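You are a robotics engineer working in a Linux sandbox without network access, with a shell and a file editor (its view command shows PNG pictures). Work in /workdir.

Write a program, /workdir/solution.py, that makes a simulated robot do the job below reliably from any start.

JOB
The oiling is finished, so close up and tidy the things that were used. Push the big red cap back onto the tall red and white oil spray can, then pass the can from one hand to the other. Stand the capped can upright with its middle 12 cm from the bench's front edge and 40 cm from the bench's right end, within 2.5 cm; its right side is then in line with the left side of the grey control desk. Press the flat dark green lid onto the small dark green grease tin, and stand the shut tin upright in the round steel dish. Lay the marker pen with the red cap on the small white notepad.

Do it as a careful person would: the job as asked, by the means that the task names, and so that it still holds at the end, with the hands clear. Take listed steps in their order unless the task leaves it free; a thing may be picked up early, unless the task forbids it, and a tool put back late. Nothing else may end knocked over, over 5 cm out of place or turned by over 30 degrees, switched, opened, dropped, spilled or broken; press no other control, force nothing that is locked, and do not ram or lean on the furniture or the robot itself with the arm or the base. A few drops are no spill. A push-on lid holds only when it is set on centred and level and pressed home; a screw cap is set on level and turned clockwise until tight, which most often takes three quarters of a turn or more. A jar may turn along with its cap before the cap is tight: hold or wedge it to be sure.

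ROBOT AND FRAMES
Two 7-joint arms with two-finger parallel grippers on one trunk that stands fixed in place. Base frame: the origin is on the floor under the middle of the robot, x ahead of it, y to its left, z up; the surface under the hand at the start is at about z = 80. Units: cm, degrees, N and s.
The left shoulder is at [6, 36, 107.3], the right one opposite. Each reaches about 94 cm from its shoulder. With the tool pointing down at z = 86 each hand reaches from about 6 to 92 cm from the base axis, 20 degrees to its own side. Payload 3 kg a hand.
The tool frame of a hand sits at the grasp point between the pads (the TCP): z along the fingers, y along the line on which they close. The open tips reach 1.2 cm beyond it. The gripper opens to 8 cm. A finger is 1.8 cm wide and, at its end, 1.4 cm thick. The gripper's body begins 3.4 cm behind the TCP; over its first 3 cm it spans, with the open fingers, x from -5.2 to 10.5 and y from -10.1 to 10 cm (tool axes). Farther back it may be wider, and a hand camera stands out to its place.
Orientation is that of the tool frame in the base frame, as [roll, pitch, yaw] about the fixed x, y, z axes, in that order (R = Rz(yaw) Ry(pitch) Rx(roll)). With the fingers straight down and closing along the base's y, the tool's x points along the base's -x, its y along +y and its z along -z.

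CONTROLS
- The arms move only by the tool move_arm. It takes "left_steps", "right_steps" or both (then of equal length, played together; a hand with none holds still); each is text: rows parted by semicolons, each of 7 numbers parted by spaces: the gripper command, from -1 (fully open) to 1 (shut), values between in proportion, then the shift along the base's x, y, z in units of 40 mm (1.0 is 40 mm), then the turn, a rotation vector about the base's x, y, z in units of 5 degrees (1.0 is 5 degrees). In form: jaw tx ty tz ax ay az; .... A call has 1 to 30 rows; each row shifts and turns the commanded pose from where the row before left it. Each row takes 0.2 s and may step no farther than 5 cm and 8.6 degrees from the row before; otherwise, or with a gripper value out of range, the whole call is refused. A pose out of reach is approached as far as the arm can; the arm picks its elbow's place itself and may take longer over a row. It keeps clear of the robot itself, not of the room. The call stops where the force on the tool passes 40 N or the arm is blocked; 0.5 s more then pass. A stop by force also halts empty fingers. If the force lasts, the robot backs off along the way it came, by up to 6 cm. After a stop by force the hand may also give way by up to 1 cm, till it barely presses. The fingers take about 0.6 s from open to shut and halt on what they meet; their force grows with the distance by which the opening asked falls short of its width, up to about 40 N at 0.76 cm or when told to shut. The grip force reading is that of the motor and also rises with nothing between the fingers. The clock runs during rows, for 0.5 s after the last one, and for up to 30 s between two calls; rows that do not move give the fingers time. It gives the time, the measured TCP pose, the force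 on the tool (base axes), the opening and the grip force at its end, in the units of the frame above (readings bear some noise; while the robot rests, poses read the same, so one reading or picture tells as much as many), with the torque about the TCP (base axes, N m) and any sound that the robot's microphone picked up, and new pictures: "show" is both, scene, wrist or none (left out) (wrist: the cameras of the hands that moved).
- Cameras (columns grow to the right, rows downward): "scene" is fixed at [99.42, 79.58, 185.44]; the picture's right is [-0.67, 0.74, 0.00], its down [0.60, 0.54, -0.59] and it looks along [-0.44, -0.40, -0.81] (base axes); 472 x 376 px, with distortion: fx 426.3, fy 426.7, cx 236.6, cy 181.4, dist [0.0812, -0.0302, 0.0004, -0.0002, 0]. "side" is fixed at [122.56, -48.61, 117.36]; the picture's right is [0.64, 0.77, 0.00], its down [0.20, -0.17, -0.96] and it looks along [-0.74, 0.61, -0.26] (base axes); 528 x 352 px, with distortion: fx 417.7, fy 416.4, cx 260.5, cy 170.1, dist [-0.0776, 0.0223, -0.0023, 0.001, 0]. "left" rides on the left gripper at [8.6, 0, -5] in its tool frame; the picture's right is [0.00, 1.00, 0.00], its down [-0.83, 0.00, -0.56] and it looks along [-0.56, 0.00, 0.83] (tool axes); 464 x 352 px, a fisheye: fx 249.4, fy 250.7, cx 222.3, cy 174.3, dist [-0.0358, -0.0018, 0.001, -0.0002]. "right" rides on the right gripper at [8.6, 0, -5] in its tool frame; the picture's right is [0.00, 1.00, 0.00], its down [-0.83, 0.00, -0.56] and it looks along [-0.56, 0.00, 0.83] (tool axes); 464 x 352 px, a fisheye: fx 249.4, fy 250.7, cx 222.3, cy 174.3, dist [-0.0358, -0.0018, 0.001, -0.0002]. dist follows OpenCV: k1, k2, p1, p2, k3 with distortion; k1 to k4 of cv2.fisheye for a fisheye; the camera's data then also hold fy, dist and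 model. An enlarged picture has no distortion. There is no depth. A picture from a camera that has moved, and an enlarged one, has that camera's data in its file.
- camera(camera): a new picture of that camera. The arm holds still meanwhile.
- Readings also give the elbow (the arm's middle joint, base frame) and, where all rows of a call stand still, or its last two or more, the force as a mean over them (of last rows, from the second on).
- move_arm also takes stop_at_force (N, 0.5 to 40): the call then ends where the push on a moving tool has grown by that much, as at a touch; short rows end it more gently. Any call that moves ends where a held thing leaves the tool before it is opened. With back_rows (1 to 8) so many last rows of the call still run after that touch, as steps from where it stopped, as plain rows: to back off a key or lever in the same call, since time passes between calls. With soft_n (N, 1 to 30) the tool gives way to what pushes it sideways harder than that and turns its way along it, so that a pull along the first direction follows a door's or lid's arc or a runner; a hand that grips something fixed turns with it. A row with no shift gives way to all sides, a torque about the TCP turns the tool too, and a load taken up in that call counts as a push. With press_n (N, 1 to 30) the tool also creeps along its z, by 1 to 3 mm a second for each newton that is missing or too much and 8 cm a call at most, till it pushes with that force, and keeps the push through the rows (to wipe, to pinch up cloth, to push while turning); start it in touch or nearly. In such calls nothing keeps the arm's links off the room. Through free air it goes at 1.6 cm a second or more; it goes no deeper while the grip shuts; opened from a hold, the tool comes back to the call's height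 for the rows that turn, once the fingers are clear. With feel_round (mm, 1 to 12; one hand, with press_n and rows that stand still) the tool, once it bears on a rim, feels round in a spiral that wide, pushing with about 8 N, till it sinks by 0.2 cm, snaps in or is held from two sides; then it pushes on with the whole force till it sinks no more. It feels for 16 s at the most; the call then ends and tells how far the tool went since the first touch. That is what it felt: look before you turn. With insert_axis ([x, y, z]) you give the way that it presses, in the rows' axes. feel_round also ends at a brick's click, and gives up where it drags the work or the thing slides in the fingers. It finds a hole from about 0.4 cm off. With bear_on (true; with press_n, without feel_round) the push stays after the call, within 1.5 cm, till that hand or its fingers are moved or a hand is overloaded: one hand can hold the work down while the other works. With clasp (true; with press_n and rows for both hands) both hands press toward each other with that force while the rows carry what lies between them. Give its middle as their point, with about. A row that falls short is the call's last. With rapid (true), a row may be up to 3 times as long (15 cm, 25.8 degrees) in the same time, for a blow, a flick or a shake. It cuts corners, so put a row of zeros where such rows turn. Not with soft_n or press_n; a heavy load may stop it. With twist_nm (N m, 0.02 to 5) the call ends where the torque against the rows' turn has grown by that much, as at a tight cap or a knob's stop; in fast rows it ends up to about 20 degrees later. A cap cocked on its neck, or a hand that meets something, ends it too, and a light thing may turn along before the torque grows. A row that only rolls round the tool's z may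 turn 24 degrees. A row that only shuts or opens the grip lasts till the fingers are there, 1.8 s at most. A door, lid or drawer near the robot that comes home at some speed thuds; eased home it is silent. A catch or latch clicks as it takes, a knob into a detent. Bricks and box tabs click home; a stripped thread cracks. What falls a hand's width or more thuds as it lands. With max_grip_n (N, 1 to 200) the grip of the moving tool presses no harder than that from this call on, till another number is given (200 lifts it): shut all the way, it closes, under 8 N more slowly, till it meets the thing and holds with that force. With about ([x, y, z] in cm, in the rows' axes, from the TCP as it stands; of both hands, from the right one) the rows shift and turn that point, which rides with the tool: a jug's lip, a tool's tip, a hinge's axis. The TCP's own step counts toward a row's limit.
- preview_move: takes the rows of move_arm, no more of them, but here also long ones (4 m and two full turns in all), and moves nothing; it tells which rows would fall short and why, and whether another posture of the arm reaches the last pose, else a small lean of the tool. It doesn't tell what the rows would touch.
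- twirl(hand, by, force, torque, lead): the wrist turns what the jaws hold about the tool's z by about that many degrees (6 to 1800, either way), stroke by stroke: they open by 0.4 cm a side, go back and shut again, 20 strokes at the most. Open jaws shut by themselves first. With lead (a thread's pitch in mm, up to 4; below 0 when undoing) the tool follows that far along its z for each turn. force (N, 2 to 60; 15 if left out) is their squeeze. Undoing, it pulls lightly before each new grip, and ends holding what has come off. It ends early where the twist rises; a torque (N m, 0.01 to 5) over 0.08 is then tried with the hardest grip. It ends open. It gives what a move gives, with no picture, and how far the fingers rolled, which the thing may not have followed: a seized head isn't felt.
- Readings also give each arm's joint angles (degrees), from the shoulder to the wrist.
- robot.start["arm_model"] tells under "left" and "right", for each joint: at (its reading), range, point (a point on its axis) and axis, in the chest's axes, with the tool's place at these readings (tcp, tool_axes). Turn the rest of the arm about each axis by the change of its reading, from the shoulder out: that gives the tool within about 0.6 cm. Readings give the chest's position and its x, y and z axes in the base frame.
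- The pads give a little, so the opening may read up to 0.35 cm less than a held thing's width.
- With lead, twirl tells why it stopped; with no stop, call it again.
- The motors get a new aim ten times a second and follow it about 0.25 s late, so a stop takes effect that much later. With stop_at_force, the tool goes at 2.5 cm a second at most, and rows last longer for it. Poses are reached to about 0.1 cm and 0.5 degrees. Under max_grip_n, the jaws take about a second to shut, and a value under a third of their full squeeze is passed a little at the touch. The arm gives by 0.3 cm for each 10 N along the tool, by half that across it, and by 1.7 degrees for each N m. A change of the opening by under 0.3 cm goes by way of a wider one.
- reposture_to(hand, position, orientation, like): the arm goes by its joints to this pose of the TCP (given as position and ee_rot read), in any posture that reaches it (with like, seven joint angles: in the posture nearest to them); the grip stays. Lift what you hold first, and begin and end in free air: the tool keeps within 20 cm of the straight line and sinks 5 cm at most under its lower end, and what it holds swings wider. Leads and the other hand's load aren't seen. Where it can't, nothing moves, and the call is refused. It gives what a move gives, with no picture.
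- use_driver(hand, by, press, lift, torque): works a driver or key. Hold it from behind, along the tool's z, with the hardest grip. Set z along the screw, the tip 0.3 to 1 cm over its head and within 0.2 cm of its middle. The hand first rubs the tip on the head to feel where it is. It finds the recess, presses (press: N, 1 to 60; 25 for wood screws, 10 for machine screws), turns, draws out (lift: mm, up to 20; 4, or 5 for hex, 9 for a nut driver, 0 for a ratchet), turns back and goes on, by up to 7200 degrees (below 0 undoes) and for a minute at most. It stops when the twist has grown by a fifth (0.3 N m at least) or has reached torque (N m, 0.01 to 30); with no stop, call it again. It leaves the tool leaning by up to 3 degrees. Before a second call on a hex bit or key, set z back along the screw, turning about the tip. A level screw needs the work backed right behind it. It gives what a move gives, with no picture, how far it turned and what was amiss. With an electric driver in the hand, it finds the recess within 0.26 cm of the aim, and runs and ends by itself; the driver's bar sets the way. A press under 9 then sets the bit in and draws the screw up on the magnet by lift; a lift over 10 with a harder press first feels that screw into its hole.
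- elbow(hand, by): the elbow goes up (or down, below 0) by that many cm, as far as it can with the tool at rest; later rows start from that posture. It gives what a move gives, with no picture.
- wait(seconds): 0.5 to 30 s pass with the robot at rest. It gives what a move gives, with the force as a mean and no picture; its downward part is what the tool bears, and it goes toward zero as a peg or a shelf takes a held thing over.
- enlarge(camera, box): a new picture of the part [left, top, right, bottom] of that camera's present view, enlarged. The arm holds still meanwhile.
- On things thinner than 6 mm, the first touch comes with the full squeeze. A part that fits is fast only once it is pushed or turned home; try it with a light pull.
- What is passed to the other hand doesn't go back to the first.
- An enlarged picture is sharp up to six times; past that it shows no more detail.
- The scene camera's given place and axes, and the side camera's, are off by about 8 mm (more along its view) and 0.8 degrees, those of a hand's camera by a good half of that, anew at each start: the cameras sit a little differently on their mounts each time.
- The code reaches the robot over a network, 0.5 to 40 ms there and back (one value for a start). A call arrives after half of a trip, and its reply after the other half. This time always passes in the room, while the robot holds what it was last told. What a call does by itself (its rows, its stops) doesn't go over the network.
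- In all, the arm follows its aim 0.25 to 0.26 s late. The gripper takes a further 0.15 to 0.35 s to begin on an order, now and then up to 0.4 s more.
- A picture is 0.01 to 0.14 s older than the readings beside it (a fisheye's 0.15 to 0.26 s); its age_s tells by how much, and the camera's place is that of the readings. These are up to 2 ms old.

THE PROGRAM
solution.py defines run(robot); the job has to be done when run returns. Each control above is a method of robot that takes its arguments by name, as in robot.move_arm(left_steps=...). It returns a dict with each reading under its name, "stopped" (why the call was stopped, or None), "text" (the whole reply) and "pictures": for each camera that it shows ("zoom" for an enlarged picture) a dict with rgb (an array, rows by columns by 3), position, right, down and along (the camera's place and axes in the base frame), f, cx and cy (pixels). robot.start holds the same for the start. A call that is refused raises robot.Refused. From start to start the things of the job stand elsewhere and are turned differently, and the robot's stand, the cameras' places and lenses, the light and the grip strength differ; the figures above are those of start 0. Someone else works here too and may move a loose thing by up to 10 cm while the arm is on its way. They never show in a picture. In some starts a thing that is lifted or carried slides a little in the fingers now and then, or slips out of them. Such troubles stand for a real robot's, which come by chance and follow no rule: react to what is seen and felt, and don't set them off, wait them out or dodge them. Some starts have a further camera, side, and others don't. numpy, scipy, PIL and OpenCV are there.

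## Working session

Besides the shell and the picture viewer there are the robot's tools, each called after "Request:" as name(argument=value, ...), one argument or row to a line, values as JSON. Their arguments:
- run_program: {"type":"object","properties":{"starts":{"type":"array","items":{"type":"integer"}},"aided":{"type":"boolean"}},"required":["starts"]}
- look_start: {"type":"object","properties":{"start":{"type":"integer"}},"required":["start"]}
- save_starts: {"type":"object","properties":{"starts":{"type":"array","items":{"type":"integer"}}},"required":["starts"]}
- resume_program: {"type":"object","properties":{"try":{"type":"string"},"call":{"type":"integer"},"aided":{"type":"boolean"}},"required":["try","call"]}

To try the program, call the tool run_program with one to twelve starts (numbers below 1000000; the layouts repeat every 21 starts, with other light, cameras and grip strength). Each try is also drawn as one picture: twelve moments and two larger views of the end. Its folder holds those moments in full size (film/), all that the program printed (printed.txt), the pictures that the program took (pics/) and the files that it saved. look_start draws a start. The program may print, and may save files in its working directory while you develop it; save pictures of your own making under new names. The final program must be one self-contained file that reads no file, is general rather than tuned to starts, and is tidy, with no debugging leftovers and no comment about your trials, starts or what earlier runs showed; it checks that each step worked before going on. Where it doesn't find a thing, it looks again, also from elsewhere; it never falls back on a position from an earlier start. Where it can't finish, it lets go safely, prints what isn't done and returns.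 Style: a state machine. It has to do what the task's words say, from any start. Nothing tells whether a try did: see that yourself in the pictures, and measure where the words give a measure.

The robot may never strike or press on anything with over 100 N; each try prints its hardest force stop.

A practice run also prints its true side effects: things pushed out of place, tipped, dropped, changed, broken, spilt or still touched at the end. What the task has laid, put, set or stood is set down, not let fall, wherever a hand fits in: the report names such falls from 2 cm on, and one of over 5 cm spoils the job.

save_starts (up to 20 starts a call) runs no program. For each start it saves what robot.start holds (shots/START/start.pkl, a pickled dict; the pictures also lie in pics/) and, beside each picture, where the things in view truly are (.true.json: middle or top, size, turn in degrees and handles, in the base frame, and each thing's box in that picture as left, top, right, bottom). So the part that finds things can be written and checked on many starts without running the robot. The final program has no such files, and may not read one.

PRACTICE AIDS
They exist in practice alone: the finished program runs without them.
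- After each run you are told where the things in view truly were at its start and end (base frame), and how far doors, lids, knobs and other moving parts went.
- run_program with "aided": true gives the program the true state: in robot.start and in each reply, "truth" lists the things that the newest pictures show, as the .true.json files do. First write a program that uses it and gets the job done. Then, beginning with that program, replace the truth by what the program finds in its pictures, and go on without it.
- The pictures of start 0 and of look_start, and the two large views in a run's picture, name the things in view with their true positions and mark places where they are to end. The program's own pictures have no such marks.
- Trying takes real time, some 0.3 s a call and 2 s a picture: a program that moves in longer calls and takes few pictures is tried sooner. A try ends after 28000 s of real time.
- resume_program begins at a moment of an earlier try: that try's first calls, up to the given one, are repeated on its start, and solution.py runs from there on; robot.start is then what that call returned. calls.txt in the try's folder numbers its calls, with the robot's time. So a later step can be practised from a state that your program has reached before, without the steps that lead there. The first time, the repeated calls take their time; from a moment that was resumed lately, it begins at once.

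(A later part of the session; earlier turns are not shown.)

```bash
cd /workdir; mkdir -p dev; cat > dev/tab.py <<'E'
import pickle,json,glob,numpy as np
names=['penetrating oil can','lid','grease tin','grease tin lid','marker pen','pad of test records','steel parts dish','front of the bench','tray of finished cylinders']
allnames=set()
for s in range(40):
    T={}
    for f in glob.glob(f'shots/{s}/pics/*.true.json'):
        for t in json.load(open(f))['things']:
            T[t['name']]=t; allnames.add(t['name'])
    st=pickle.load(open(f'shots/{s}/start.pkl','rb'))
    print(s, list(st['pictures']), st['left_position'],st['right_position'], st['left_ee_rot'], st['chest position'], st['pictures']['scene']['position'])
    print('    ',' | '.join(f"{n[:10]} {T[n].get('centre',T[n].get('top'))} {T[n]['yaw']:.0f}" if n in T else n+' -' for n in names))
    print('    ',' | '.join(f"{T[n]['size']}" if n in T else n+' -' for n in names))
print(allnames)
E
python3 dev/tab.py
```

```text
0 ['scene', 'right', 'left', 'side'] [48.37, 25.13, 113.67] [63.12, -16.55, 111.82] [180.0, 0.0, 180.0] [-0.01, 0.01, 107.31] [ 99.42  79.58 185.44]
     penetratin [66.2, 23.0, 88.1] -90 | lid [65.0, 35.0, 82.3] -90 | grease tin [68.1, 5.5, 82.5] 39 | grease tin [67.0, -7.0, 80.5] -90 | marker pen [68.0, -21.0, 80.9] -90 | pad of tes [55.6, -15.9, 80.4] 87 | steel part [52.3, 11.7, 82.1] -176 | front of t [58.2, 35.0, 80.0] -90 | tray of fi [79.2, -20.5, 80.6] -90
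     [6.6, 6.6, 16.2] | [6.6, 6.6, 4.6] | [4.5, 4.5, 5.0] | [4.7, 4.7, 0.9] | [13.5, 2.0, 1.8] | [12.7, 7.6, 0.8] | [15.0, 14.6, 4.2] | [112.0, 25.0] | [16.2, 11.2, 1.2]
1 ['scene', 'right', 'left', 'side'] [52.5, 24.96, 119.99] [56.26, -23.39, 110.65] [-180.0, 0.0, 180.0] [-0.0, -0.0, 107.29] [ 88.17  89.69 185.13]
     penetratin [76.2, 18.0, 88.1] -90 | lid [75.0, 30.0, 82.3] -90 | grease tin [74.0, -4.4, 82.5] 156 | grease tin [77.0, -12.0, 80.5] -90 | marker pen [78.0, -26.0, 80.9] -90 | pad of tes [61.7, -21.4, 80.4] 86 | steel part [63.3, 11.2, 82.1] -98 | front of t [68.2, 30.0, 80.0] -90 | tray of fi [89.2, -25.5, 80.6] -90
     [6.6, 6.6, 16.2] | [6.6, 6.6, 4.6] | [4.5, 4.5, 5.0] | [4.7, 4.7, 0.9] | [13.5, 2.0, 1.8] | [12.7, 7.6, 0.8] | [15.0, 14.6, 4.2] | [112.0, 25.0] | [16.2, 11.2, 1.2]
2 ['scene', 'right', 'left', 'side'] [58.32, 30.04, 118.14] [67.65, -13.97, 111.67] [180.0, 0.0, 180.0] [0.01, -0.01, 107.3] [109.06 110.39 160.94]
     penetratin [74.3, 24.3, 88.1] -111 | lid [70.0, 40.0, 82.3] -90 | grease tin [73.7, 5.7, 82.5] -139 | grease tin [72.0, -2.0, 80.5] -90 | marker pen [73.0, -16.0, 80.9] -90 | pad of tes [64.1, -16.6, 80.4] -111 | steel parts dish - | front of t [63.2, 40.0, 80.0] -90 | tray of fi [84.2, -15.5, 80.6] -90
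     [6.6, 6.6, 16.2] | [6.6, 6.6, 4.6] | [4.5, 4.5, 5.0] | [4.7, 4.7, 0.9] | [13.5, 2.0, 1.8] | [12.7, 7.6, 0.8] | steel parts dish - | [112.0, 25.0] | [16.2, 11.2, 1.2]
3 ['scene', 'right', 'left', 'side'] [62.34, 30.16, 120.16] [47.45, -23.32, 109.8] [180.0, 0.0, -180.0] [-0.0, -0.02, 107.31] [120.76  68.97 169.25]
     penetratin [67.3, 18.7, 88.1] -61 | lid [65.0, 30.0, 82.3] -90 | grease tin [70.8, 0.7, 82.5] -21 | grease tin [67.0, -12.0, 80.5] -90 | marker pen [67.4, -22.6, 80.9] -101 | pad of tes [50.7, -24.7, 80.4] 28 | steel part [51.0, 18.0, 82.1] 102 | front of t [58.2, 30.0, 80.0] -90 | tray of fi [79.2, -25.5, 80.6] -90
     [6.6, 6.6, 16.2] | [6.6, 6.6, 4.6] | [4.5, 4.5, 5.0] | [4.7, 4.7, 0.9] | [13.5, 2.0, 1.8] | [12.7, 7.6, 0.8] | [15.0, 14.6, 4.2] | [112.0, 25.0] | [16.2, 11.2, 1.2]
4 ['scene', 'right', 'left', 'side'] [57.78, 19.16, 110.49] [50.53, -24.7, 115.84] [-180.0, 0.0, -180.0] [0.01, 0.01, 107.3] [117.89  -7.36 180.11]
     penetratin [66.2, 18.0, 88.1] -90 | lid [65.0, 30.0, 82.3] -90 | grease tin [69.1, -5.2, 82.5] -87 | grease tin [67.0, -12.0, 80.5] -90 | marker pen [68.0, -26.0, 80.9] -90 | pad of tes [58.4, -22.6, 80.4] 161 | steel part [51.1, 3.0, 82.1] -92 | front of t [58.2, 30.0, 80.0] -90 | tray of finished cylinders -
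     [6.6, 6.6, 16.2] | [6.6, 6.6, 4.6] | [4.5, 4.5, 5.0] | [4.7, 4.7, 0.9] | [13.5, 2.0, 1.8] | [12.7, 7.6, 0.8] | [15.0, 14.6, 4.2] | [112.0, 25.0] | tray of finished cylinders -
5 ['scene', 'right', 'left', 'side'] [49.31, 30.99, 118.66] [52.54, -18.25, 111.93] [-180.0, 0.0, -180.0] [0.01, -0.0, 107.3] [116.12  63.31 183.87]
     penetratin [72.3, 24.4, 88.1] 39 | lid [70.0, 35.0, 82.3] -90 | grease tin [75.8, 2.5, 82.5] -51 | grease tin [72.0, -7.0, 80.5] -90 | marker pen [68.8, -20.5, 80.9] -96 | pad of tes [56.1, -18.0, 80.4] -8 | steel part [56.2, 11.7, 82.1] -10 | front of t [63.2, 35.0, 80.0] -90 | tray of fi [84.2, -20.5, 80.6] -90
     [6.6, 6.6, 16.2] | [6.6, 6.6, 4.6] | [4.5, 4.5, 5.0] | [4.7, 4.7, 0.9] | [13.5, 2.0, 1.8] | [12.7, 7.6, 0.8] | [15.0, 14.6, 4.2] | [112.0, 25.0] | [16.2, 11.2, 1.2]
6 ['scene', 'right', 'left', 'side'] [46.5, 27.49, 115.78] [60.86, -14.36, 118.63] [-180.0, 0.0, -180.0] [-0.0, -0.0, 107.28] [112.63  53.67 188.17]
     penetratin [68.6, 27.3, 88.1] -82 | lid [65.0, 40.0, 82.3] -90 | grease tin [64.5, 11.9, 82.5] -69 | grease tin [67.0, -2.0, 80.5] -90 | marker pen [68.0, -16.0, 80.9] -90 | pad of tes [51.5, -11.5, 80.4] -155 | steel part [52.3, 25.5, 82.1] 91 | front of t [58.2, 40.0, 80.0] -90 | tray of fi [79.2, -15.5, 80.6] -90
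     [6.6, 6.6, 16.2] | [6.6, 6.6, 4.6] | [4.5, 4.5, 5.0] | [4.7, 4.7, 0.9] | [13.5, 2.0, 1.8] | [12.7, 7.6, 0.8] | [15.0, 14.6, 4.2] | [112.0, 25.0] | [16.2, 11.2, 1.2]
7 ['scene', 'right', 'left', 'side'] [60.42, 25.51, 110.18] [50.73, -15.26, 112.27] [-180.0, 0.0, -180.0] [-0.01, -0.0, 107.29] [122.03  64.57 180.81]
     penetratin [76.0, 20.3, 88.1] -167 | lid [70.0, 35.0, 82.3] -90 | grease tin [75.8, 3.9, 82.5] -118 | grease tin [72.0, -7.0, 80.5] -90 | marker pen [73.5, -20.4, 80.9] 80 | pad of tes [56.1, -20.3, 80.4] 30 | steel part [59.1, 14.4, 82.1] 123 | front of t [63.2, 35.0, 80.0] -90 | tray of finished cylinders -
     [6.6, 6.6, 16.2] | [6.6, 6.6, 4.6] | [4.5, 4.5, 5.0] | [4.7, 4.7, 0.9] | [13.5, 2.0, 1.8] | [12.7, 7.6, 0.8] | [15.0, 14.6, 4.2] | [112.0, 25.0] | tray of finished cylinders -
8 ['scene', 'right', 'left', 'side'] [57.25, 35.93, 116.88] [56.57, -15.22, 113.01] [-180.0, 0.0, 180.0] [0.01, -0.01, 107.31] [ 92.66 -76.77 179.26]
     penetratin [70.3, 19.4, 88.1] -54 | lid [65.0, 35.0, 82.3] -90 | grease tin [68.8, 2.7, 82.5] -113 | grease tin [67.0, -7.0, 80.5] -90 | marker pen [64.8, -19.0, 80.9] 155 | pad of tes [49.4, -19.8, 80.4] -170 | steel part [52.4, 14.9, 82.1] 108 | front of t [58.2, 35.0, 80.0] -90 | tray of fi [79.2, -20.5, 80.6] -90
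     [6.6, 6.6, 16.2] | [6.6, 6.6, 4.6] | [4.5, 4.5, 5.0] | [4.7, 4.7, 0.9] | [13.5, 2.0, 1.8] | [12.7, 7.6, 0.8] | [15.0, 14.6, 4.2] | [112.0, 25.0] | [16.2, 11.2, 1.2]
9 ['scene', 'right', 'left', 'side'] [48.13, 32.07, 110.69] [53.29, -18.61, 112.04] [-180.0, 0.0, 180.0] [-0.02, 0.0, 107.31] [125.12  94.04 158.5 ]
     penetratin [74.6, 23.2, 88.1] -75 | lid [70.0, 35.0, 82.3] -90 | grease tin [75.9, 4.6, 82.5] -75 | grease tin [72.0, -7.0, 80.5] -90 | marker pen [51.6, -17.1, 80.9] 105 | pad of tes [64.9, -19.4, 80.4] 33 | steel part [56.5, 19.1, 82.1] 89 | front of t [63.2, 35.0, 80.0] -90 | tray of fi [84.2, -20.5, 80.6] -90
     [6.6, 6.6, 16.2] | [6.6, 6.6, 4.6] | [4.5, 4.5, 5.0] | [4.7, 4.7, 0.9] | [13.5, 2.0, 1.8] | [12.7, 7.6, 0.8] | [15.0, 14.6, 4.2] | [112.0, 25.0] | [16.2, 11.2, 1.2]
10 ['scene', 'right', 'left', 'side'] [47.0, 34.37, 115.78] [62.69, -14.76, 115.72] [180.0, 0.0, 180.0] [0.01, 0.0, 107.3] [ 16.23 122.15 152.5 ]
     penetratin [69.6, 29.5, 88.1] 10 | lid [70.0, 40.0, 82.3] -90 | grease tin [71.9, 4.4, 82.5] -101 | grease tin [72.0, -2.0, 80.5] -90 | marker pen [72.7, -13.0, 80.9] -59 | pad of tes [58.6, -16.5, 80.4] 46 | steel part [61.2, 17.0, 82.1] -90 | front of t [63.2, 40.0, 80.0] -90 | tray of fi [84.2, -15.5, 80.6] -90
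     [6.6, 6.6, 16.2] | [6.6, 6.6, 4.6] | [4.5, 4.5, 5.0] | [4.7, 4.7, 0.9] | [13.5, 2.0, 1.8] | [12.7, 7.6, 0.8] | [15.0, 14.6, 4.2] | [112.0, 25.0] | [16.2, 11.2, 1.2]
11 ['scene', 'right', 'left', 'side'] [56.58, 34.0, 116.81] [55.51, -18.12, 110.37] [180.0, 0.0, -180.0] [0.01, 0.01, 107.3] [116.62 -28.04 169.95]
     penetratin [76.2, 23.0, 88.1] -90 | lid [75.0, 35.0, 82.3] -90 | grease tin [81.7, 1.8, 82.5] -152 | grease tin [77.0, -7.0, 80.5] -90 | marker pen [74.3, -20.3, 80.9] 97 | pad of tes [59.9, -21.5, 80.4] -138 | steel part [66.2, 12.0, 82.1] -90 | front of t [68.2, 35.0, 80.0] -90 | tray of finished cylinders -
     [6.6, 6.6, 16.2] | [6.6, 6.6, 4.6] | [4.5, 4.5, 5.0] | [4.7, 4.7, 0.9] | [13.5, 2.0, 1.8] | [12.7, 7.6, 0.8] | [15.0, 14.6, 4.2] | [112.0, 25.0] | tray of finished cylinders -
12 ['scene', 'right', 'left', 'side'] [41.98, 29.72, 112.54] [50.32, -14.46, 112.03] [180.0, 0.0, -180.0] [0.01, -0.01, 107.3] [139.01  67.68 155.7 ]
     penetratin [75.7, 25.4, 88.1] 79 | lid [70.0, 40.0, 82.3] -90 | grease tin [52.7, 0.8, 82.5] 6 | grease tin [72.0, -2.0, 80.5] -90 | marker pen [70.0, -6.9, 80.9] -178 | pad of tes [55.9, -13.1, 80.4] -77 | steel part [56.2, 21.3, 82.1] -32 | front of t [63.2, 40.0, 80.0] -90 | tray of finished cylinders -
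     [6.6, 6.6, 16.2] | [6.6, 6.6, 4.6] | [4.5, 4.5, 5.0] | [4.7, 4.7, 0.9] | [13.5, 2.0, 1.8] | [12.7, 7.6, 0.8] | [15.0, 14.6, 4.2] | [112.0, 25.0] | tray of finished cylinders -
13 ['scene', 'right', 'left', 'side'] [57.46, 22.96, 111.05] [62.73, -27.74, 109.44] [180.0, 0.0, -180.0] [-0.01, 0.01, 107.32] [ -6.26  95.09 162.66]
     penetratin [70.5, 14.3, 88.1] 140 | lid [65.0, 30.0, 82.3] -90 | grease tin [55.9, -0.7, 82.5] -100 | grease tin [67.0, -12.0, 80.5] -90 | marker pen [68.0, -26.0, 80.9] -90 | pad of tes [52.1, -23.8, 80.4] -160 | steel part [52.3, 14.3, 82.1] 148 | front of t [58.2, 30.0, 80.0] -90 | tray of fi [79.2, -25.5, 80.6] -90
     [6.6, 6.6, 16.2] | [6.6, 6.6, 4.6] | [4.5, 4.5, 5.0] | [4.7, 4.7, 0.9] | [13.5, 2.0, 1.8] | [12.7, 7.6, 0.8] | [15.0, 14.6, 4.2] | [112.0, 25.0] | [16.2, 11.2, 1.2]
14 ['scene', 'right', 'left', 'side'] [41.47, 31.92, 114.11] [59.15, -19.22, 112.29] [180.0, 0.0, -180.0] [0.01, 0.01, 107.3] [134.42  22.53 166.82]
     penetratin [66.2, 28.0, 88.1] -90 | lid - | grease tin [63.6, 5.4, 82.5] -56 | grease tin [67.0, -2.0, 80.5] -90 | marker pen [68.0, -16.0, 80.9] -90 | pad of tes [50.2, -15.2, 80.4] -60 | steel part [52.9, 25.9, 82.1] 175 | front of t [58.2, 40.0, 80.0] -90 | tray of fi [79.2, -15.5, 80.6] -90
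     [6.6, 6.6, 16.2] | lid - | [4.5, 4.5, 5.0] | [4.7, 4.7, 0.9] | [13.5, 2.0, 1.8] | [12.7, 7.6, 0.8] | [15.0, 14.6, 4.2] | [112.0, 25.0] | [16.2, 11.2, 1.2]
15 ['scene', 'right', 'left', 'side'] [57.23, 27.83, 111.09] [60.44, -15.39, 116.9] [-180.0, 0.0, 180.0] [0.01, -0.0, 107.3] [ 94.05 -39.91 173.  ]
     penetratin [74.9, 20.6, 88.1] 24 | lid [70.0, 35.0, 82.3] -90 | grease tin [74.3, 11.4, 82.5] 172 | grease tin [72.0, -7.0, 80.5] -90 | marker pen [70.3, -21.1, 80.9] -74 | pad of tes [55.8, -20.6, 80.4] -3 | steel part [61.2, 12.0, 82.1] -90 | front of t [63.2, 35.0, 80.0] -90 | tray of fi [84.2, -20.5, 80.6] -90
     [6.6, 6.6, 16.2] | [6.6, 6.6, 4.6] | [4.5, 4.5, 5.0] | [4.7, 4.7, 0.9] | [13.5, 2.0, 1.8] | [12.7, 7.6, 0.8] | [15.0, 14.6, 4.2] | [112.0, 25.0] | [16.2, 11.2, 1.2]
16 ['scene', 'right', 'left', 'side'] [46.67, 26.2, 120.14] [60.12, -16.58, 113.19] [180.0, 0.0, -180.0] [-0.02, 0.0, 107.29] [ 94.65 106.22 172.52]
     penetratin [80.2, 23.7, 88.1] 51 | lid - | grease tin [75.4, 11.2, 82.5] -123 | grease tin [77.0, -7.0, 80.5] -90 | marker pen [78.0, -21.0, 80.9] -90 | pad of tes [68.7, -20.8, 80.4] -173 | steel part [62.5, 15.3, 82.1] -5 | front of t [68.2, 35.0, 80.0] -90 | tray of fi [89.2, -20.5, 80.6] -90
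     [6.6, 6.6, 16.2] | lid - | [4.5, 4.5, 5.0] | [4.7, 4.7, 0.9] | [13.5, 2.0, 1.8] | [12.7, 7.6, 0.8] | [15.0, 14.6, 4.2] | [112.0, 25.0] | [16.2, 11.2, 1.2]
17 ['scene', 'right', 'left', 'side'] [60.68, 29.86, 111.9] [55.56, -20.97, 110.68] [180.0, 0.0, 180.0] [-0.01, 0.01, 107.31] [111.05  -7.4  183.74]
     penetratin [72.3, 22.6, 88.1] 133 | lid [70.0, 35.0, 82.3] -90 | grease tin [75.6, 3.2, 82.5] -143 | grease tin [72.0, -7.0, 80.5] -90 | marker pen [72.3, -18.7, 80.9] -69 | pad of tes [57.2, -20.5, 80.4] -106 | steel part [56.0, 11.7, 82.1] 20 | front of t [63.2, 35.0, 80.0] -90 | tray of fi [84.2, -20.5, 80.6] -90
     [6.6, 6.6, 16.2] | [6.6, 6.6, 4.6] | [4.5, 4.5, 5.0] | [4.7, 4.7, 0.9] | [13.5, 2.0, 1.8] | [12.7, 7.6, 0.8] | [15.0, 14.6, 4.2] | [112.0, 25.0] | [16.2, 11.2, 1.2]
18 ['scene', 'right', 'left', 'side'] [55.46, 26.71, 118.58] [59.09, -13.05, 112.68] [-180.0, 0.0, -180.0] [-0.01, -0.02, 107.3] [117.24  75.9  186.48]
     penetratin [80.9, 28.7, 88.1] 111 | lid [75.0, 40.0, 82.3] -90 | grease tin [79.1, 9.6, 82.5] 180 | grease tin [77.0, -2.0, 80.5] -90 | marker pen [76.8, -16.1, 80.9] -129 | pad of tes [66.2, -15.0, 80.4] -90 | steel part [60.0, 21.5, 82.1] 99 | front of t [68.2, 40.0, 80.0] -90 | tray of fi [89.2, -15.5, 80.6] -90
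     [6.6, 6.6, 16.2] | [6.6, 6.6, 4.6] | [4.5, 4.5, 5.0] | [4.7, 4.7, 0.9] | [13.5, 2.0, 1.8] | [12.7, 7.6, 0.8] | [15.0, 14.6, 4.2] | [112.0, 25.0] | [16.2, 11.2, 1.2]
19 ['scene', 'right', 'left', 'side'] [56.67, 21.84, 118.9] [64.16, -20.11, 113.28] [180.0, 0.0, 180.0] [0.01, -0.0, 107.3] [ 51.14 115.52 162.69]
     penetratin [71.0, 19.7, 88.1] -75 | lid [65.0, 30.0, 82.3] -90 | grease tin [54.1, -0.1, 82.5] 68 | grease tin [67.0, -12.0, 80.5] -90 | marker pen [64.1, -25.7, 80.9] 71 | pad of tes [51.1, -23.7, 80.4] 36 | steel part [52.4, 28.8, 82.1] 1 | front of t [58.2, 30.0, 80.0] -90 | tray of fi [79.2, -25.5, 80.6] -90
     [6.6, 6.6, 16.2] | [6.6, 6.6, 4.6] | [4.5, 4.5, 5.0] | [4.7, 4.7, 0.9] | [13.5, 2.0, 1.8] | [12.7, 7.6, 0.8] | [15.0, 14.6, 4.2] | [112.0, 25.0] | [16.2, 11.2, 1.2]
20 ['scene', 'right', 'left', 'side'] [55.7, 41.12, 114.56] [61.76, -10.53, 119.64] [-180.0, 0.0, -180.0] [-0.01, -0.0, 107.31] [119.91 -30.64 155.58]
     penetratin [75.6, 26.8, 88.1] -137 | lid [70.0, 40.0, 82.3] -90 | grease tin [74.6, 15.9, 82.5] 82 | grease tin [72.0, -2.0, 80.5] -90 | marker pen [72.8, -13.3, 80.9] -101 | pad of tes [61.2, -13.0, 80.4] -133 | steel part [58.1, 22.5, 82.1] -15 | front of t [63.2, 40.0, 80.0] -90 | tray of finished cylinders -
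     [6.6, 6.6, 16.2] | [6.6, 6.6, 4.6] | [4.5, 4.5, 5.0] | [4.7, 4.7, 0.9] | [13.5, 2.0, 1.8] | [12.7, 7.6, 0.8] | [15.0, 14.6, 4.2] | [112.0, 25.0] | tray of finished cylinders -
21 ['scene', 'right', 'left', 'side'] [59.68, 35.62, 115.8] [57.16, -14.55, 117.37] [180.0, 0.0, 180.0] [-0.01, 0.01, 107.31] [117.05  35.55 186.98]
     penetratin [66.2, 23.0, 88.1] -90 | lid [65.0, 35.0, 82.3] -90 | grease tin [68.1, 5.5, 82.5] 39 | grease tin [67.0, -7.0, 80.5] -90 | marker pen [68.0, -21.0, 80.9] -90 | pad of tes [55.6, -15.9, 80.4] 87 | steel part [52.3, 11.7, 82.1] -176 | front of t [58.2, 35.0, 80.0] -90 | tray of fi [79.2, -20.5, 80.6] -90
     [6.6, 6.6, 16.2] | [6.6, 6.6, 4.6] | [4.5, 4.5, 5.0] | [4.7, 4.7, 0.9] | [13.5, 2.0, 1.8] | [12.7, 7.6, 0.8] | [15.0, 14.6, 4.2] | [112.0, 25.0] | [16.2, 11.2, 1.2]
22 ['scene', 'right', 'left', 'side'] [53.82, 24.07, 115.1] [61.56, -29.95, 117.25] [180.0, 0.0, -180.0] [-0.0, -0.01, 107.31] [126.16  29.28 186.81]
     penetratin [76.2, 18.0, 88.1] -90 | lid [75.0, 30.0, 82.3] -90 | grease tin [74.0, -4.4, 82.5] 156 | grease tin [77.0, -12.0, 80.5] -90 | marker pen [78.0, -26.0, 80.9] -90 | pad of tes [61.7, -21.4, 80.4] 86 | steel part [63.3, 11.2, 82.1] -98 | front of t [68.2, 30.0, 80.0] -90 | tray of finished cylinders -
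     [6.6, 6.6, 16.2] | [6.6, 6.6, 4.6] | [4.5, 4.5, 5.0] | [4.7, 4.7, 0.9] | [13.5, 2.0, 1.8] | [12.7, 7.6, 0.8] | [15.0, 14.6, 4.2] | [112.0, 25.0] | tray of finished cylinders -
23 ['scene', 'right', 'left', 'side'] [62.19, 31.93, 110.62] [52.7, -12.34, 113.24] [-180.0, 0.0, -180.0] [-0.01, -0.0, 107.29] [119.22  92.64 170.17]
     penetratin [74.3, 24.3, 88.1] -111 | lid [70.0, 40.0, 82.3] -90 | grease tin [73.7, 5.7, 82.5] -139 | grease tin [72.0, -2.0, 80.5] -90 | marker pen [73.0, -16.0, 80.9] -90 | pad of tes [64.1, -16.6, 80.4] -111 | steel part [60.8, 14.9, 82.1] -178 | front of t [63.2, 40.0, 80.0] -90 | tray of finished cylinders -
     [6.6, 6.6, 16.2] | [6.6, 6.6, 4.6] | [4.5, 4.5, 5.0] | [4.7, 4.7, 0.9] | [13.5, 2.0, 1.8] | [12.7, 7.6, 0.8] | [15.0, 14.6, 4.2] | [112.0, 25.0] | tray of finished cylinders -
24 ['scene', 'right', 'left', 'side'] [50.35, 20.29, 113.73] [56.79, -17.09, 110.79] [-180.0, 0.0, 180.0] [-0.01, -0.01, 107.31] [113.92  78.01 169.92]
     penetratin [67.3, 18.7, 88.1] -61 | lid [65.0, 30.0, 82.3] -90 | grease tin [70.8, 0.7, 82.5] -21 | grease tin [67.0, -12.0, 80.5] -90 | marker pen [67.4, -22.6, 80.9] -101 | pad of tes [50.7, -24.7, 80.4] 28 | steel part [51.0, 18.0, 82.1] 102 | front of t [58.2, 30.0, 80.0] -90 | tray of fi [79.2, -25.5, 80.6] -90
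     [6.6, 6.6, 16.2] | [6.6, 6.6, 4.6] | [4.5, 4.5, 5.0] | [4.7, 4.7, 0.9] | [13.5, 2.0, 1.8] | [12.7, 7.6, 0.8] | [15.0, 14.6, 4.2] | [112.0, 25.0] | [16.2, 11.2, 1.2]
25 ['scene', 'right', 'left', 'side'] [53.26, 18.12, 110.79] [54.4, -27.7, 119.78] [-180.0, 0.0, -180.0] [-0.01, -0.01, 107.31] [ -9.36  98.6  153.1 ]
     penetratin [66.2, 18.0, 88.1] -90 | lid [65.0, 30.0, 82.3] -90 | grease tin [69.1, -5.2, 82.5] -86 | grease tin [67.0, -12.0, 80.5] -90 | marker pen [68.0, -26.0, 80.9] -90 | pad of tes [58.4, -22.6, 80.4] 161 | steel part [51.1, 3.0, 82.1] -92 | front of t [58.2, 30.0, 80.0] -90 | tray of finished cylinders -
     [6.6, 6.6, 16.2] | [6.6, 6.6, 4.6] | [4.5, 4.5, 5.0] | [4.7, 4.7, 0.9] | [13.5, 2.0, 1.8] | [12.7, 7.6, 0.8] | [15.0, 14.6, 4.2] | [112.0, 25.0] | tray of finished cylinders -
26 ['scene', 'right', 'left', 'side'] [59.26, 30.29, 110.27] [57.0, -13.53, 109.93] [180.0, 0.0, 180.0] [-0.0, 0.01, 107.28] [104.77  73.5  186.9 ]
     penetratin [72.3, 24.4, 88.1] 39 | lid [70.0, 35.0, 82.3] -90 | grease tin [75.8, 2.5, 82.5] -51 | grease tin [72.0, -7.0, 80.5] -90 | marker pen [68.8, -20.5, 80.9] -96 | pad of tes [56.1, -18.0, 80.4] -8 | steel part [56.2, 11.7, 82.1] -10 | front of t [63.2, 35.0, 80.0] -90 | tray of fi [84.2, -20.5, 80.6] -90
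     [6.6, 6.6, 16.2] | [6.6, 6.6, 4.6] | [4.5, 4.5, 5.0] | [4.7, 4.7, 0.9] | [13.5, 2.0, 1.8] | [12.7, 7.6, 0.8] | [15.0, 14.6, 4.2] | [112.0, 25.0] | [16.2, 11.2, 1.2]
27 ['scene', 'right', 'left', 'side'] [47.15, 26.74, 112.01] [60.72, -18.72, 110.79] [-180.0, 0.0, 180.0] [0.02, -0.01, 107.31] [136.36  29.08 166.55]
     penetratin [68.6, 27.3, 88.1] -82 | lid [65.0, 40.0, 82.3] -90 | grease tin [64.5, 11.9, 82.5] -69 | grease tin [67.0, -2.0, 80.5] -90 | marker pen [68.0, -16.0, 80.9] -90 | pad of tes [51.5, -11.5, 80.4] -155 | steel part [52.3, 25.5, 82.1] 91 | front of t [58.2, 40.0, 80.0] -90 | tray of fi [79.2, -15.5, 80.6] -90
     [6.6, 6.6, 16.2] | [6.6, 6.6, 4.6] | [4.5, 4.5, 5.0] | [4.7, 4.7, 0.9] | [13.5, 2.0, 1.8] | [12.7, 7.6, 0.8] | [15.0, 14.6, 4.2] | [112.0, 25.0] | [16.2, 11.2, 1.2]
28 ['scene', 'right', 'left', 'side'] [47.07, 24.88, 118.26] [49.53, -20.97, 111.0] [-180.0, 0.0, 180.0] [-0.0, 0.01, 107.3] [107.32  -4.21 189.72]
     penetratin [76.0, 20.3, 88.1] -167 | lid [70.0, 35.0, 82.3] -90 | grease tin [75.8, 3.9, 82.5] -118 | grease tin [72.0, -7.0, 80.5] -90 | marker pen [73.5, -20.4, 80.9] 80 | pad of tes [56.1, -20.3, 80.4] 30 | steel part [59.1, 14.4, 82.1] 123 | front of t [63.2, 35.0, 80.0] -90 | tray of finished cylinders -
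     [6.6, 6.6, 16.2] | [6.6, 6.6, 4.6] | [4.5, 4.5, 5.0] | [4.7, 4.7, 0.9] | [13.5, 2.0, 1.8] | [12.7, 7.6, 0.8] | [15.0, 14.6, 4.2] | [112.0, 25.0] | tray of finished cylinders -
29 ['scene', 'right', 'left', 'side'] [49.14, 29.11, 120.19] [51.44, -19.54, 117.8] [-180.0, 0.0, -180.0] [0.0, 0.01, 107.29] [122.36  72.15 168.51]
     penetratin [70.3, 19.4, 88.1] -54 | lid [65.0, 35.0, 82.3] -90 | grease tin [68.8, 2.7, 82.5] -113 | grease tin [67.0, -7.0, 80.5] -90 | marker pen [64.8, -19.0, 80.9] 155 | pad of tes [49.4, -19.8, 80.4] -170 | steel part [52.4, 14.9, 82.1] 108 | front of t [58.2, 35.0, 80.0] -90 | tray of finished cylinders -
     [6.6, 6.6, 16.2] | [6.6, 6.6, 4.6] | [4.5, 4.5, 5.0] | [4.7, 4.7, 0.9] | [13.5, 2.0, 1.8] | [12.7, 7.6, 0.8] | [15.0, 14.6, 4.2] | [112.0, 25.0] | tray of finished cylinders -
30 ['scene', 'right', 'left', 'side'] [45.89, 25.24, 117.24] [54.37, -20.17, 109.61] [180.0, 0.0, 180.0] [-0.0, 0.01, 107.3] [ 97.59 112.55 160.56]
     penetratin [74.6, 23.2, 88.1] -75 | lid [70.0, 35.0, 82.3] -90 | grease tin [75.9, 4.6, 82.5] -75 | grease tin [72.0, -7.0, 80.5] -90 | marker pen [51.6, -17.1, 80.9] 105 | pad of tes [64.9, -19.4, 80.4] 33 | steel part [56.5, 19.1, 82.1] 89 | front of t [63.2, 35.0, 80.0] -90 | tray of fi [84.2, -20.5, 80.6] -90
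     [6.6, 6.6, 16.2] | [6.6, 6.6, 4.6] | [4.5, 4.5, 5.0] | [4.7, 4.7, 0.9] | [13.5, 2.0, 1.8] | [12.7, 7.6, 0.8] | [15.0, 14.6, 4.2] | [112.0, 25.0] | [16.2, 11.2, 1.2]
31 ['scene', 'right', 'left', 'side'] [56.88, 32.55, 117.38] [65.05, -22.67, 119.51] [180.0, 0.0, -180.0] [-0.01, 0.0, 107.29] [ 36.26 128.91 152.15]
     penetratin [69.6, 29.5, 88.1] 10 | lid [70.0, 40.0, 82.3] -90 | grease tin [71.9, 4.4, 82.5] -101 | grease tin [72.0, -2.0, 80.5] -90 | marker pen [72.7, -13.0, 80.9] -59 | pad of tes [58.6, -16.5, 80.4] 46 | steel part [61.2, 17.0, 82.1] -90 | front of t [63.2, 40.0, 80.0] -90 | tray of fi [84.2, -15.5, 80.6] -90
     [6.6, 6.6, 16.2] | [6.6, 6.6, 4.6] | [4.5, 4.5, 5.0] | [4.7, 4.7, 0.9] | [13.5, 2.0, 1.8] | [12.7, 7.6, 0.8] | [15.0, 14.6, 4.2] | [112.0, 25.0] | [16.2, 11.2, 1.2]
32 ['scene', 'right', 'left', 'side'] [59.15, 35.95, 120.04] [56.06, -25.61, 115.3] [180.0, 0.0, 180.0] [0.01, -0.0, 107.32] [ 26.54 113.89 160.55]
     penetratin [76.2, 23.0, 88.1] -90 | lid [75.0, 35.0, 82.3] -90 | grease tin [81.7, 1.8, 82.5] -152 | grease tin [77.0, -7.0, 80.5] -90 | marker pen [74.3, -20.3, 80.9] 97 | pad of tes [59.9, -21.5, 80.4] -138 | steel parts dish - | front of t [68.2, 35.0, 80.0] -90 | tray of finished cylinders -
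     [6.6, 6.6, 16.2] | [6.6, 6.6, 4.6] | [4.5, 4.5, 5.0] | [4.7, 4.7, 0.9] | [13.5, 2.0, 1.8] | [12.7, 7.6, 0.8] | steel parts dish - | [112.0, 25.0] | tray of finished cylinders -
33 ['scene', 'right', 'left', 'side'] [48.54, 34.98, 110.97] [59.44, -15.26, 110.5] [180.0, 0.0, -180.0] [-0.01, 0.0, 107.29] [100.98  76.34 187.1 ]
     penetratin [75.7, 25.4, 88.1] 79 | lid [70.0, 40.0, 82.3] -90 | grease tin [52.7, 0.8, 82.5] 6 | grease tin [72.0, -2.0, 80.5] -90 | marker pen [70.0, -6.9, 80.9] -178 | pad of tes [55.9, -13.1, 80.4] -77 | steel part [56.2, 21.3, 82.1] -32 | front of t [63.2, 40.0, 80.0] -90 | tray of fi [84.2, -15.5, 80.6] -90
     [6.6, 6.6, 16.2] | [6.6, 6.6, 4.6] | [4.5, 4.5, 5.0] | [4.7, 4.7, 0.9] | [13.5, 2.0, 1.8] | [12.7, 7.6, 0.8] | [15.0, 14.6, 4.2] | [112.0, 25.0] | [16.2, 11.2, 1.2]
34 ['scene', 'right', 'left', 'side'] [59.26, 19.62, 110.07] [50.57, -20.06, 114.87] [-180.0, 0.0, -180.0] [0.01, -0.0, 107.29] [109.63  93.97 162.85]
     penetratin [70.5, 14.3, 88.1] 140 | lid [65.0, 30.0, 82.3] -90 | grease tin [55.9, -0.7, 82.5] -100 | grease tin [67.0, -12.0, 80.5] -90 | marker pen [68.0, -26.0, 80.9] -90 | pad of tes [52.1, -23.8, 80.4] -160 | steel part [52.3, 14.3, 82.1] 148 | front of t [58.2, 30.0, 80.0] -90 | tray of finished cylinders -
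     [6.6, 6.6, 16.2] | [6.6, 6.6, 4.6] | [4.5, 4.5, 5.0] | [4.7, 4.7, 0.9] | [13.5, 2.0, 1.8] | [12.7, 7.6, 0.8] | [15.0, 14.6, 4.2] | [112.0, 25.0] | tray of finished cylinders -
35 ['scene', 'right', 'left', 'side'] [48.13, 35.61, 118.85] [66.26, -21.21, 113.16] [180.0, 0.0, 180.0] [0.0, -0.01, 107.31] [121.3   19.38 180.48]
     penetratin [66.2, 28.0, 88.1] -90 | lid - | grease tin [63.6, 5.4, 82.5] -56 | grease tin [67.0, -2.0, 80.5] -90 | marker pen [68.0, -16.0, 80.9] -90 | pad of tes [50.2, -15.2, 80.4] -60 | steel part [52.9, 25.9, 82.1] 175 | front of t [58.2, 40.0, 80.0] -90 | tray of fi [79.2, -15.5, 80.6] -90
     [6.6, 6.6, 16.2] | lid - | [4.5, 4.5, 5.0] | [4.7, 4.7, 0.9] | [13.5, 2.0, 1.8] | [12.7, 7.6, 0.8] | [15.0, 14.6, 4.2] | [112.0, 25.0] | [16.2, 11.2, 1.2]
36 ['scene', 'right', 'left', 'side'] [44.32, 28.49, 116.1] [61.46, -15.36, 113.08] [180.0, 0.0, 180.0] [0.01, -0.0, 107.29] [117.14  20.59 189.41]
     penetratin [74.9, 20.6, 88.1] 24 | lid [70.0, 35.0, 82.3] -90 | grease tin [74.3, 11.4, 82.5] 172 | grease tin [72.0, -7.0, 80.5] -90 | marker pen [70.3, -21.1, 80.9] -74 | pad of tes [55.8, -20.6, 80.4] -3 | steel part [61.2, 12.0, 82.1] -90 | front of t [63.2, 35.0, 80.0] -90 | tray of fi [84.2, -20.5, 80.6] -90
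     [6.6, 6.6, 16.2] | [6.6, 6.6, 4.6] | [4.5, 4.5, 5.0] | [4.7, 4.7, 0.9] | [13.5, 2.0, 1.8] | [12.7, 7.6, 0.8] | [15.0, 14.6, 4.2] | [112.0, 25.0] | [16.2, 11.2, 1.2]
37 ['scene', 'right', 'left', 'side'] [60.61, 25.86, 110.71] [51.15, -11.49, 119.59] [-180.0, 0.0, -180.0] [-0.0, -0.0, 107.29] [ 89.21 -36.76 179.88]
     penetratin [80.2, 23.7, 88.1] 51 | lid [75.0, 35.0, 82.3] -90 | grease tin [75.4, 11.2, 82.5] -123 | grease tin lid - | marker pen [78.0, -21.0, 80.9] -90 | pad of tes [68.7, -20.8, 80.4] -173 | steel part [62.5, 15.3, 82.1] -5 | front of t [68.2, 35.0, 80.0] -90 | tray of finished cylinders -
     [6.6, 6.6, 16.2] | [6.6, 6.6, 4.6] | [4.5, 4.5, 5.0] | grease tin lid - | [13.5, 2.0, 1.8] | [12.7, 7.6, 0.8] | [15.0, 14.6, 4.2] | [112.0, 25.0] | tray of finished cylinders -
38 ['scene', 'right', 'left', 'side'] [58.71, 24.9, 110.03] [59.34, -22.79, 117.84] [-180.0, 0.0, -180.0] [0.0, 0.01, 107.31] [  3.5  110.42 151.72]
     penetratin [72.3, 22.6, 88.1] 133 | lid [70.0, 35.0, 82.3] -90 | grease tin [75.6, 3.2, 82.5] -143 | grease tin [72.0, -7.0, 80.5] -90 | marker pen [72.3, -18.7, 80.9] -69 | pad of tes [57.2, -20.5, 80.4] -106 | steel part [56.0, 11.7, 82.1] 20 | front of t [63.2, 35.0, 80.0] -90 | tray of finished cylinders -
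     [6.6, 6.6, 16.2] | [6.6, 6.6, 4.6] | [4.5, 4.5, 5.0] | [4.7, 4.7, 0.9] | [13.5, 2.0, 1.8] | [12.7, 7.6, 0.8] | [15.0, 14.6, 4.2] | [112.0, 25.0] | tray of finished cylinders -
39 ['scene', 'right', 'left', 'side'] [51.4, 31.49, 111.15] [59.12, -9.7, 112.6] [-180.0, 0.0, -180.0] [-0.01, -0.0, 107.28] [134.07 -44.65 195.25]
     penetratin [80.9, 28.7, 88.1] 111 | lid [75.0, 40.0, 82.3] -90 | grease tin [79.1, 9.6, 82.5] 180 | grease tin [77.0, -2.0, 80.5] -90 | marker pen [76.8, -16.1, 80.9] -129 | pad of tes [66.2, -15.0, 80.4] -90 | steel part [60.0, 21.5, 82.1] 99 | front of t [68.2, 40.0, 80.0] -90 | tray of fi [89.2, -15.5, 80.6] -90
     [6.6, 6.6, 16.2] | [6.6, 6.6, 4.6] | [4.5, 4.5, 5.0] | [4.7, 4.7, 0.9] | [13.5, 2.0, 1.8] | [12.7, 7.6, 0.8] | [15.0, 14.6, 4.2] | [112.0, 25.0] | [16.2, 11.2, 1.2]
{'spring feeder slide', 'pad of test records', 'finished cylinder', 'tray of finished cylinders', 'end cap', 'marker pen', 'penetrating oil can', 'reject tray', 'grease tin lid', 'lid', 'upper coils', 'front of the bench', 'parts dish', 'steel parts dish', 'grease tin', 'red disc part'}
```

```bash
cd /workdir; cat > dev/mont.py <<'E'
import pickle,sys,numpy as np,cv2
def mont(ims,cols,scale=1):
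    h=max(i.shape[0] for i in ims); w=max(i.shape[1] for i in ims)
    rows=(len(ims)+cols-1)//cols
    M=np.zeros((rows*h,cols*w,3),np.uint8)
    for k,i in enumerate(ims):
        M[(k//cols)*h:(k//cols)*h+i.shape[0],(k%cols)*w:(k%cols)*w+i.shape[1]]=i
    if scale!=1: M=cv2.resize(M,None,fx=scale,fy=scale,interpolation=cv2.INTER_CUBIC if scale>1 else cv2.INTER_AREA)
    return M
if __name__=='__main__':
    ims=[]
    for s in sys.argv[2:]:
        st=pickle.load(open(f'shots/{s}/start.pkl','rb'))
        for c in ['scene','side','left','right']:
            if c in st['pictures']:
                im=st['pictures'][c]['rgb'][...,::-1].copy()
                cv2.putText(im,f'{s} {c}',(5,15),0,0.5,(0,255,255),1)
                ims.append(im)
    cv2.imwrite(sys.argv[1],mont(ims,4))
E
python3 dev/mont.py dev/a.png 0 1 2 3; python3 dev/mont.py dev/b.png 8 10 12 13
```

```text
(no output)
```

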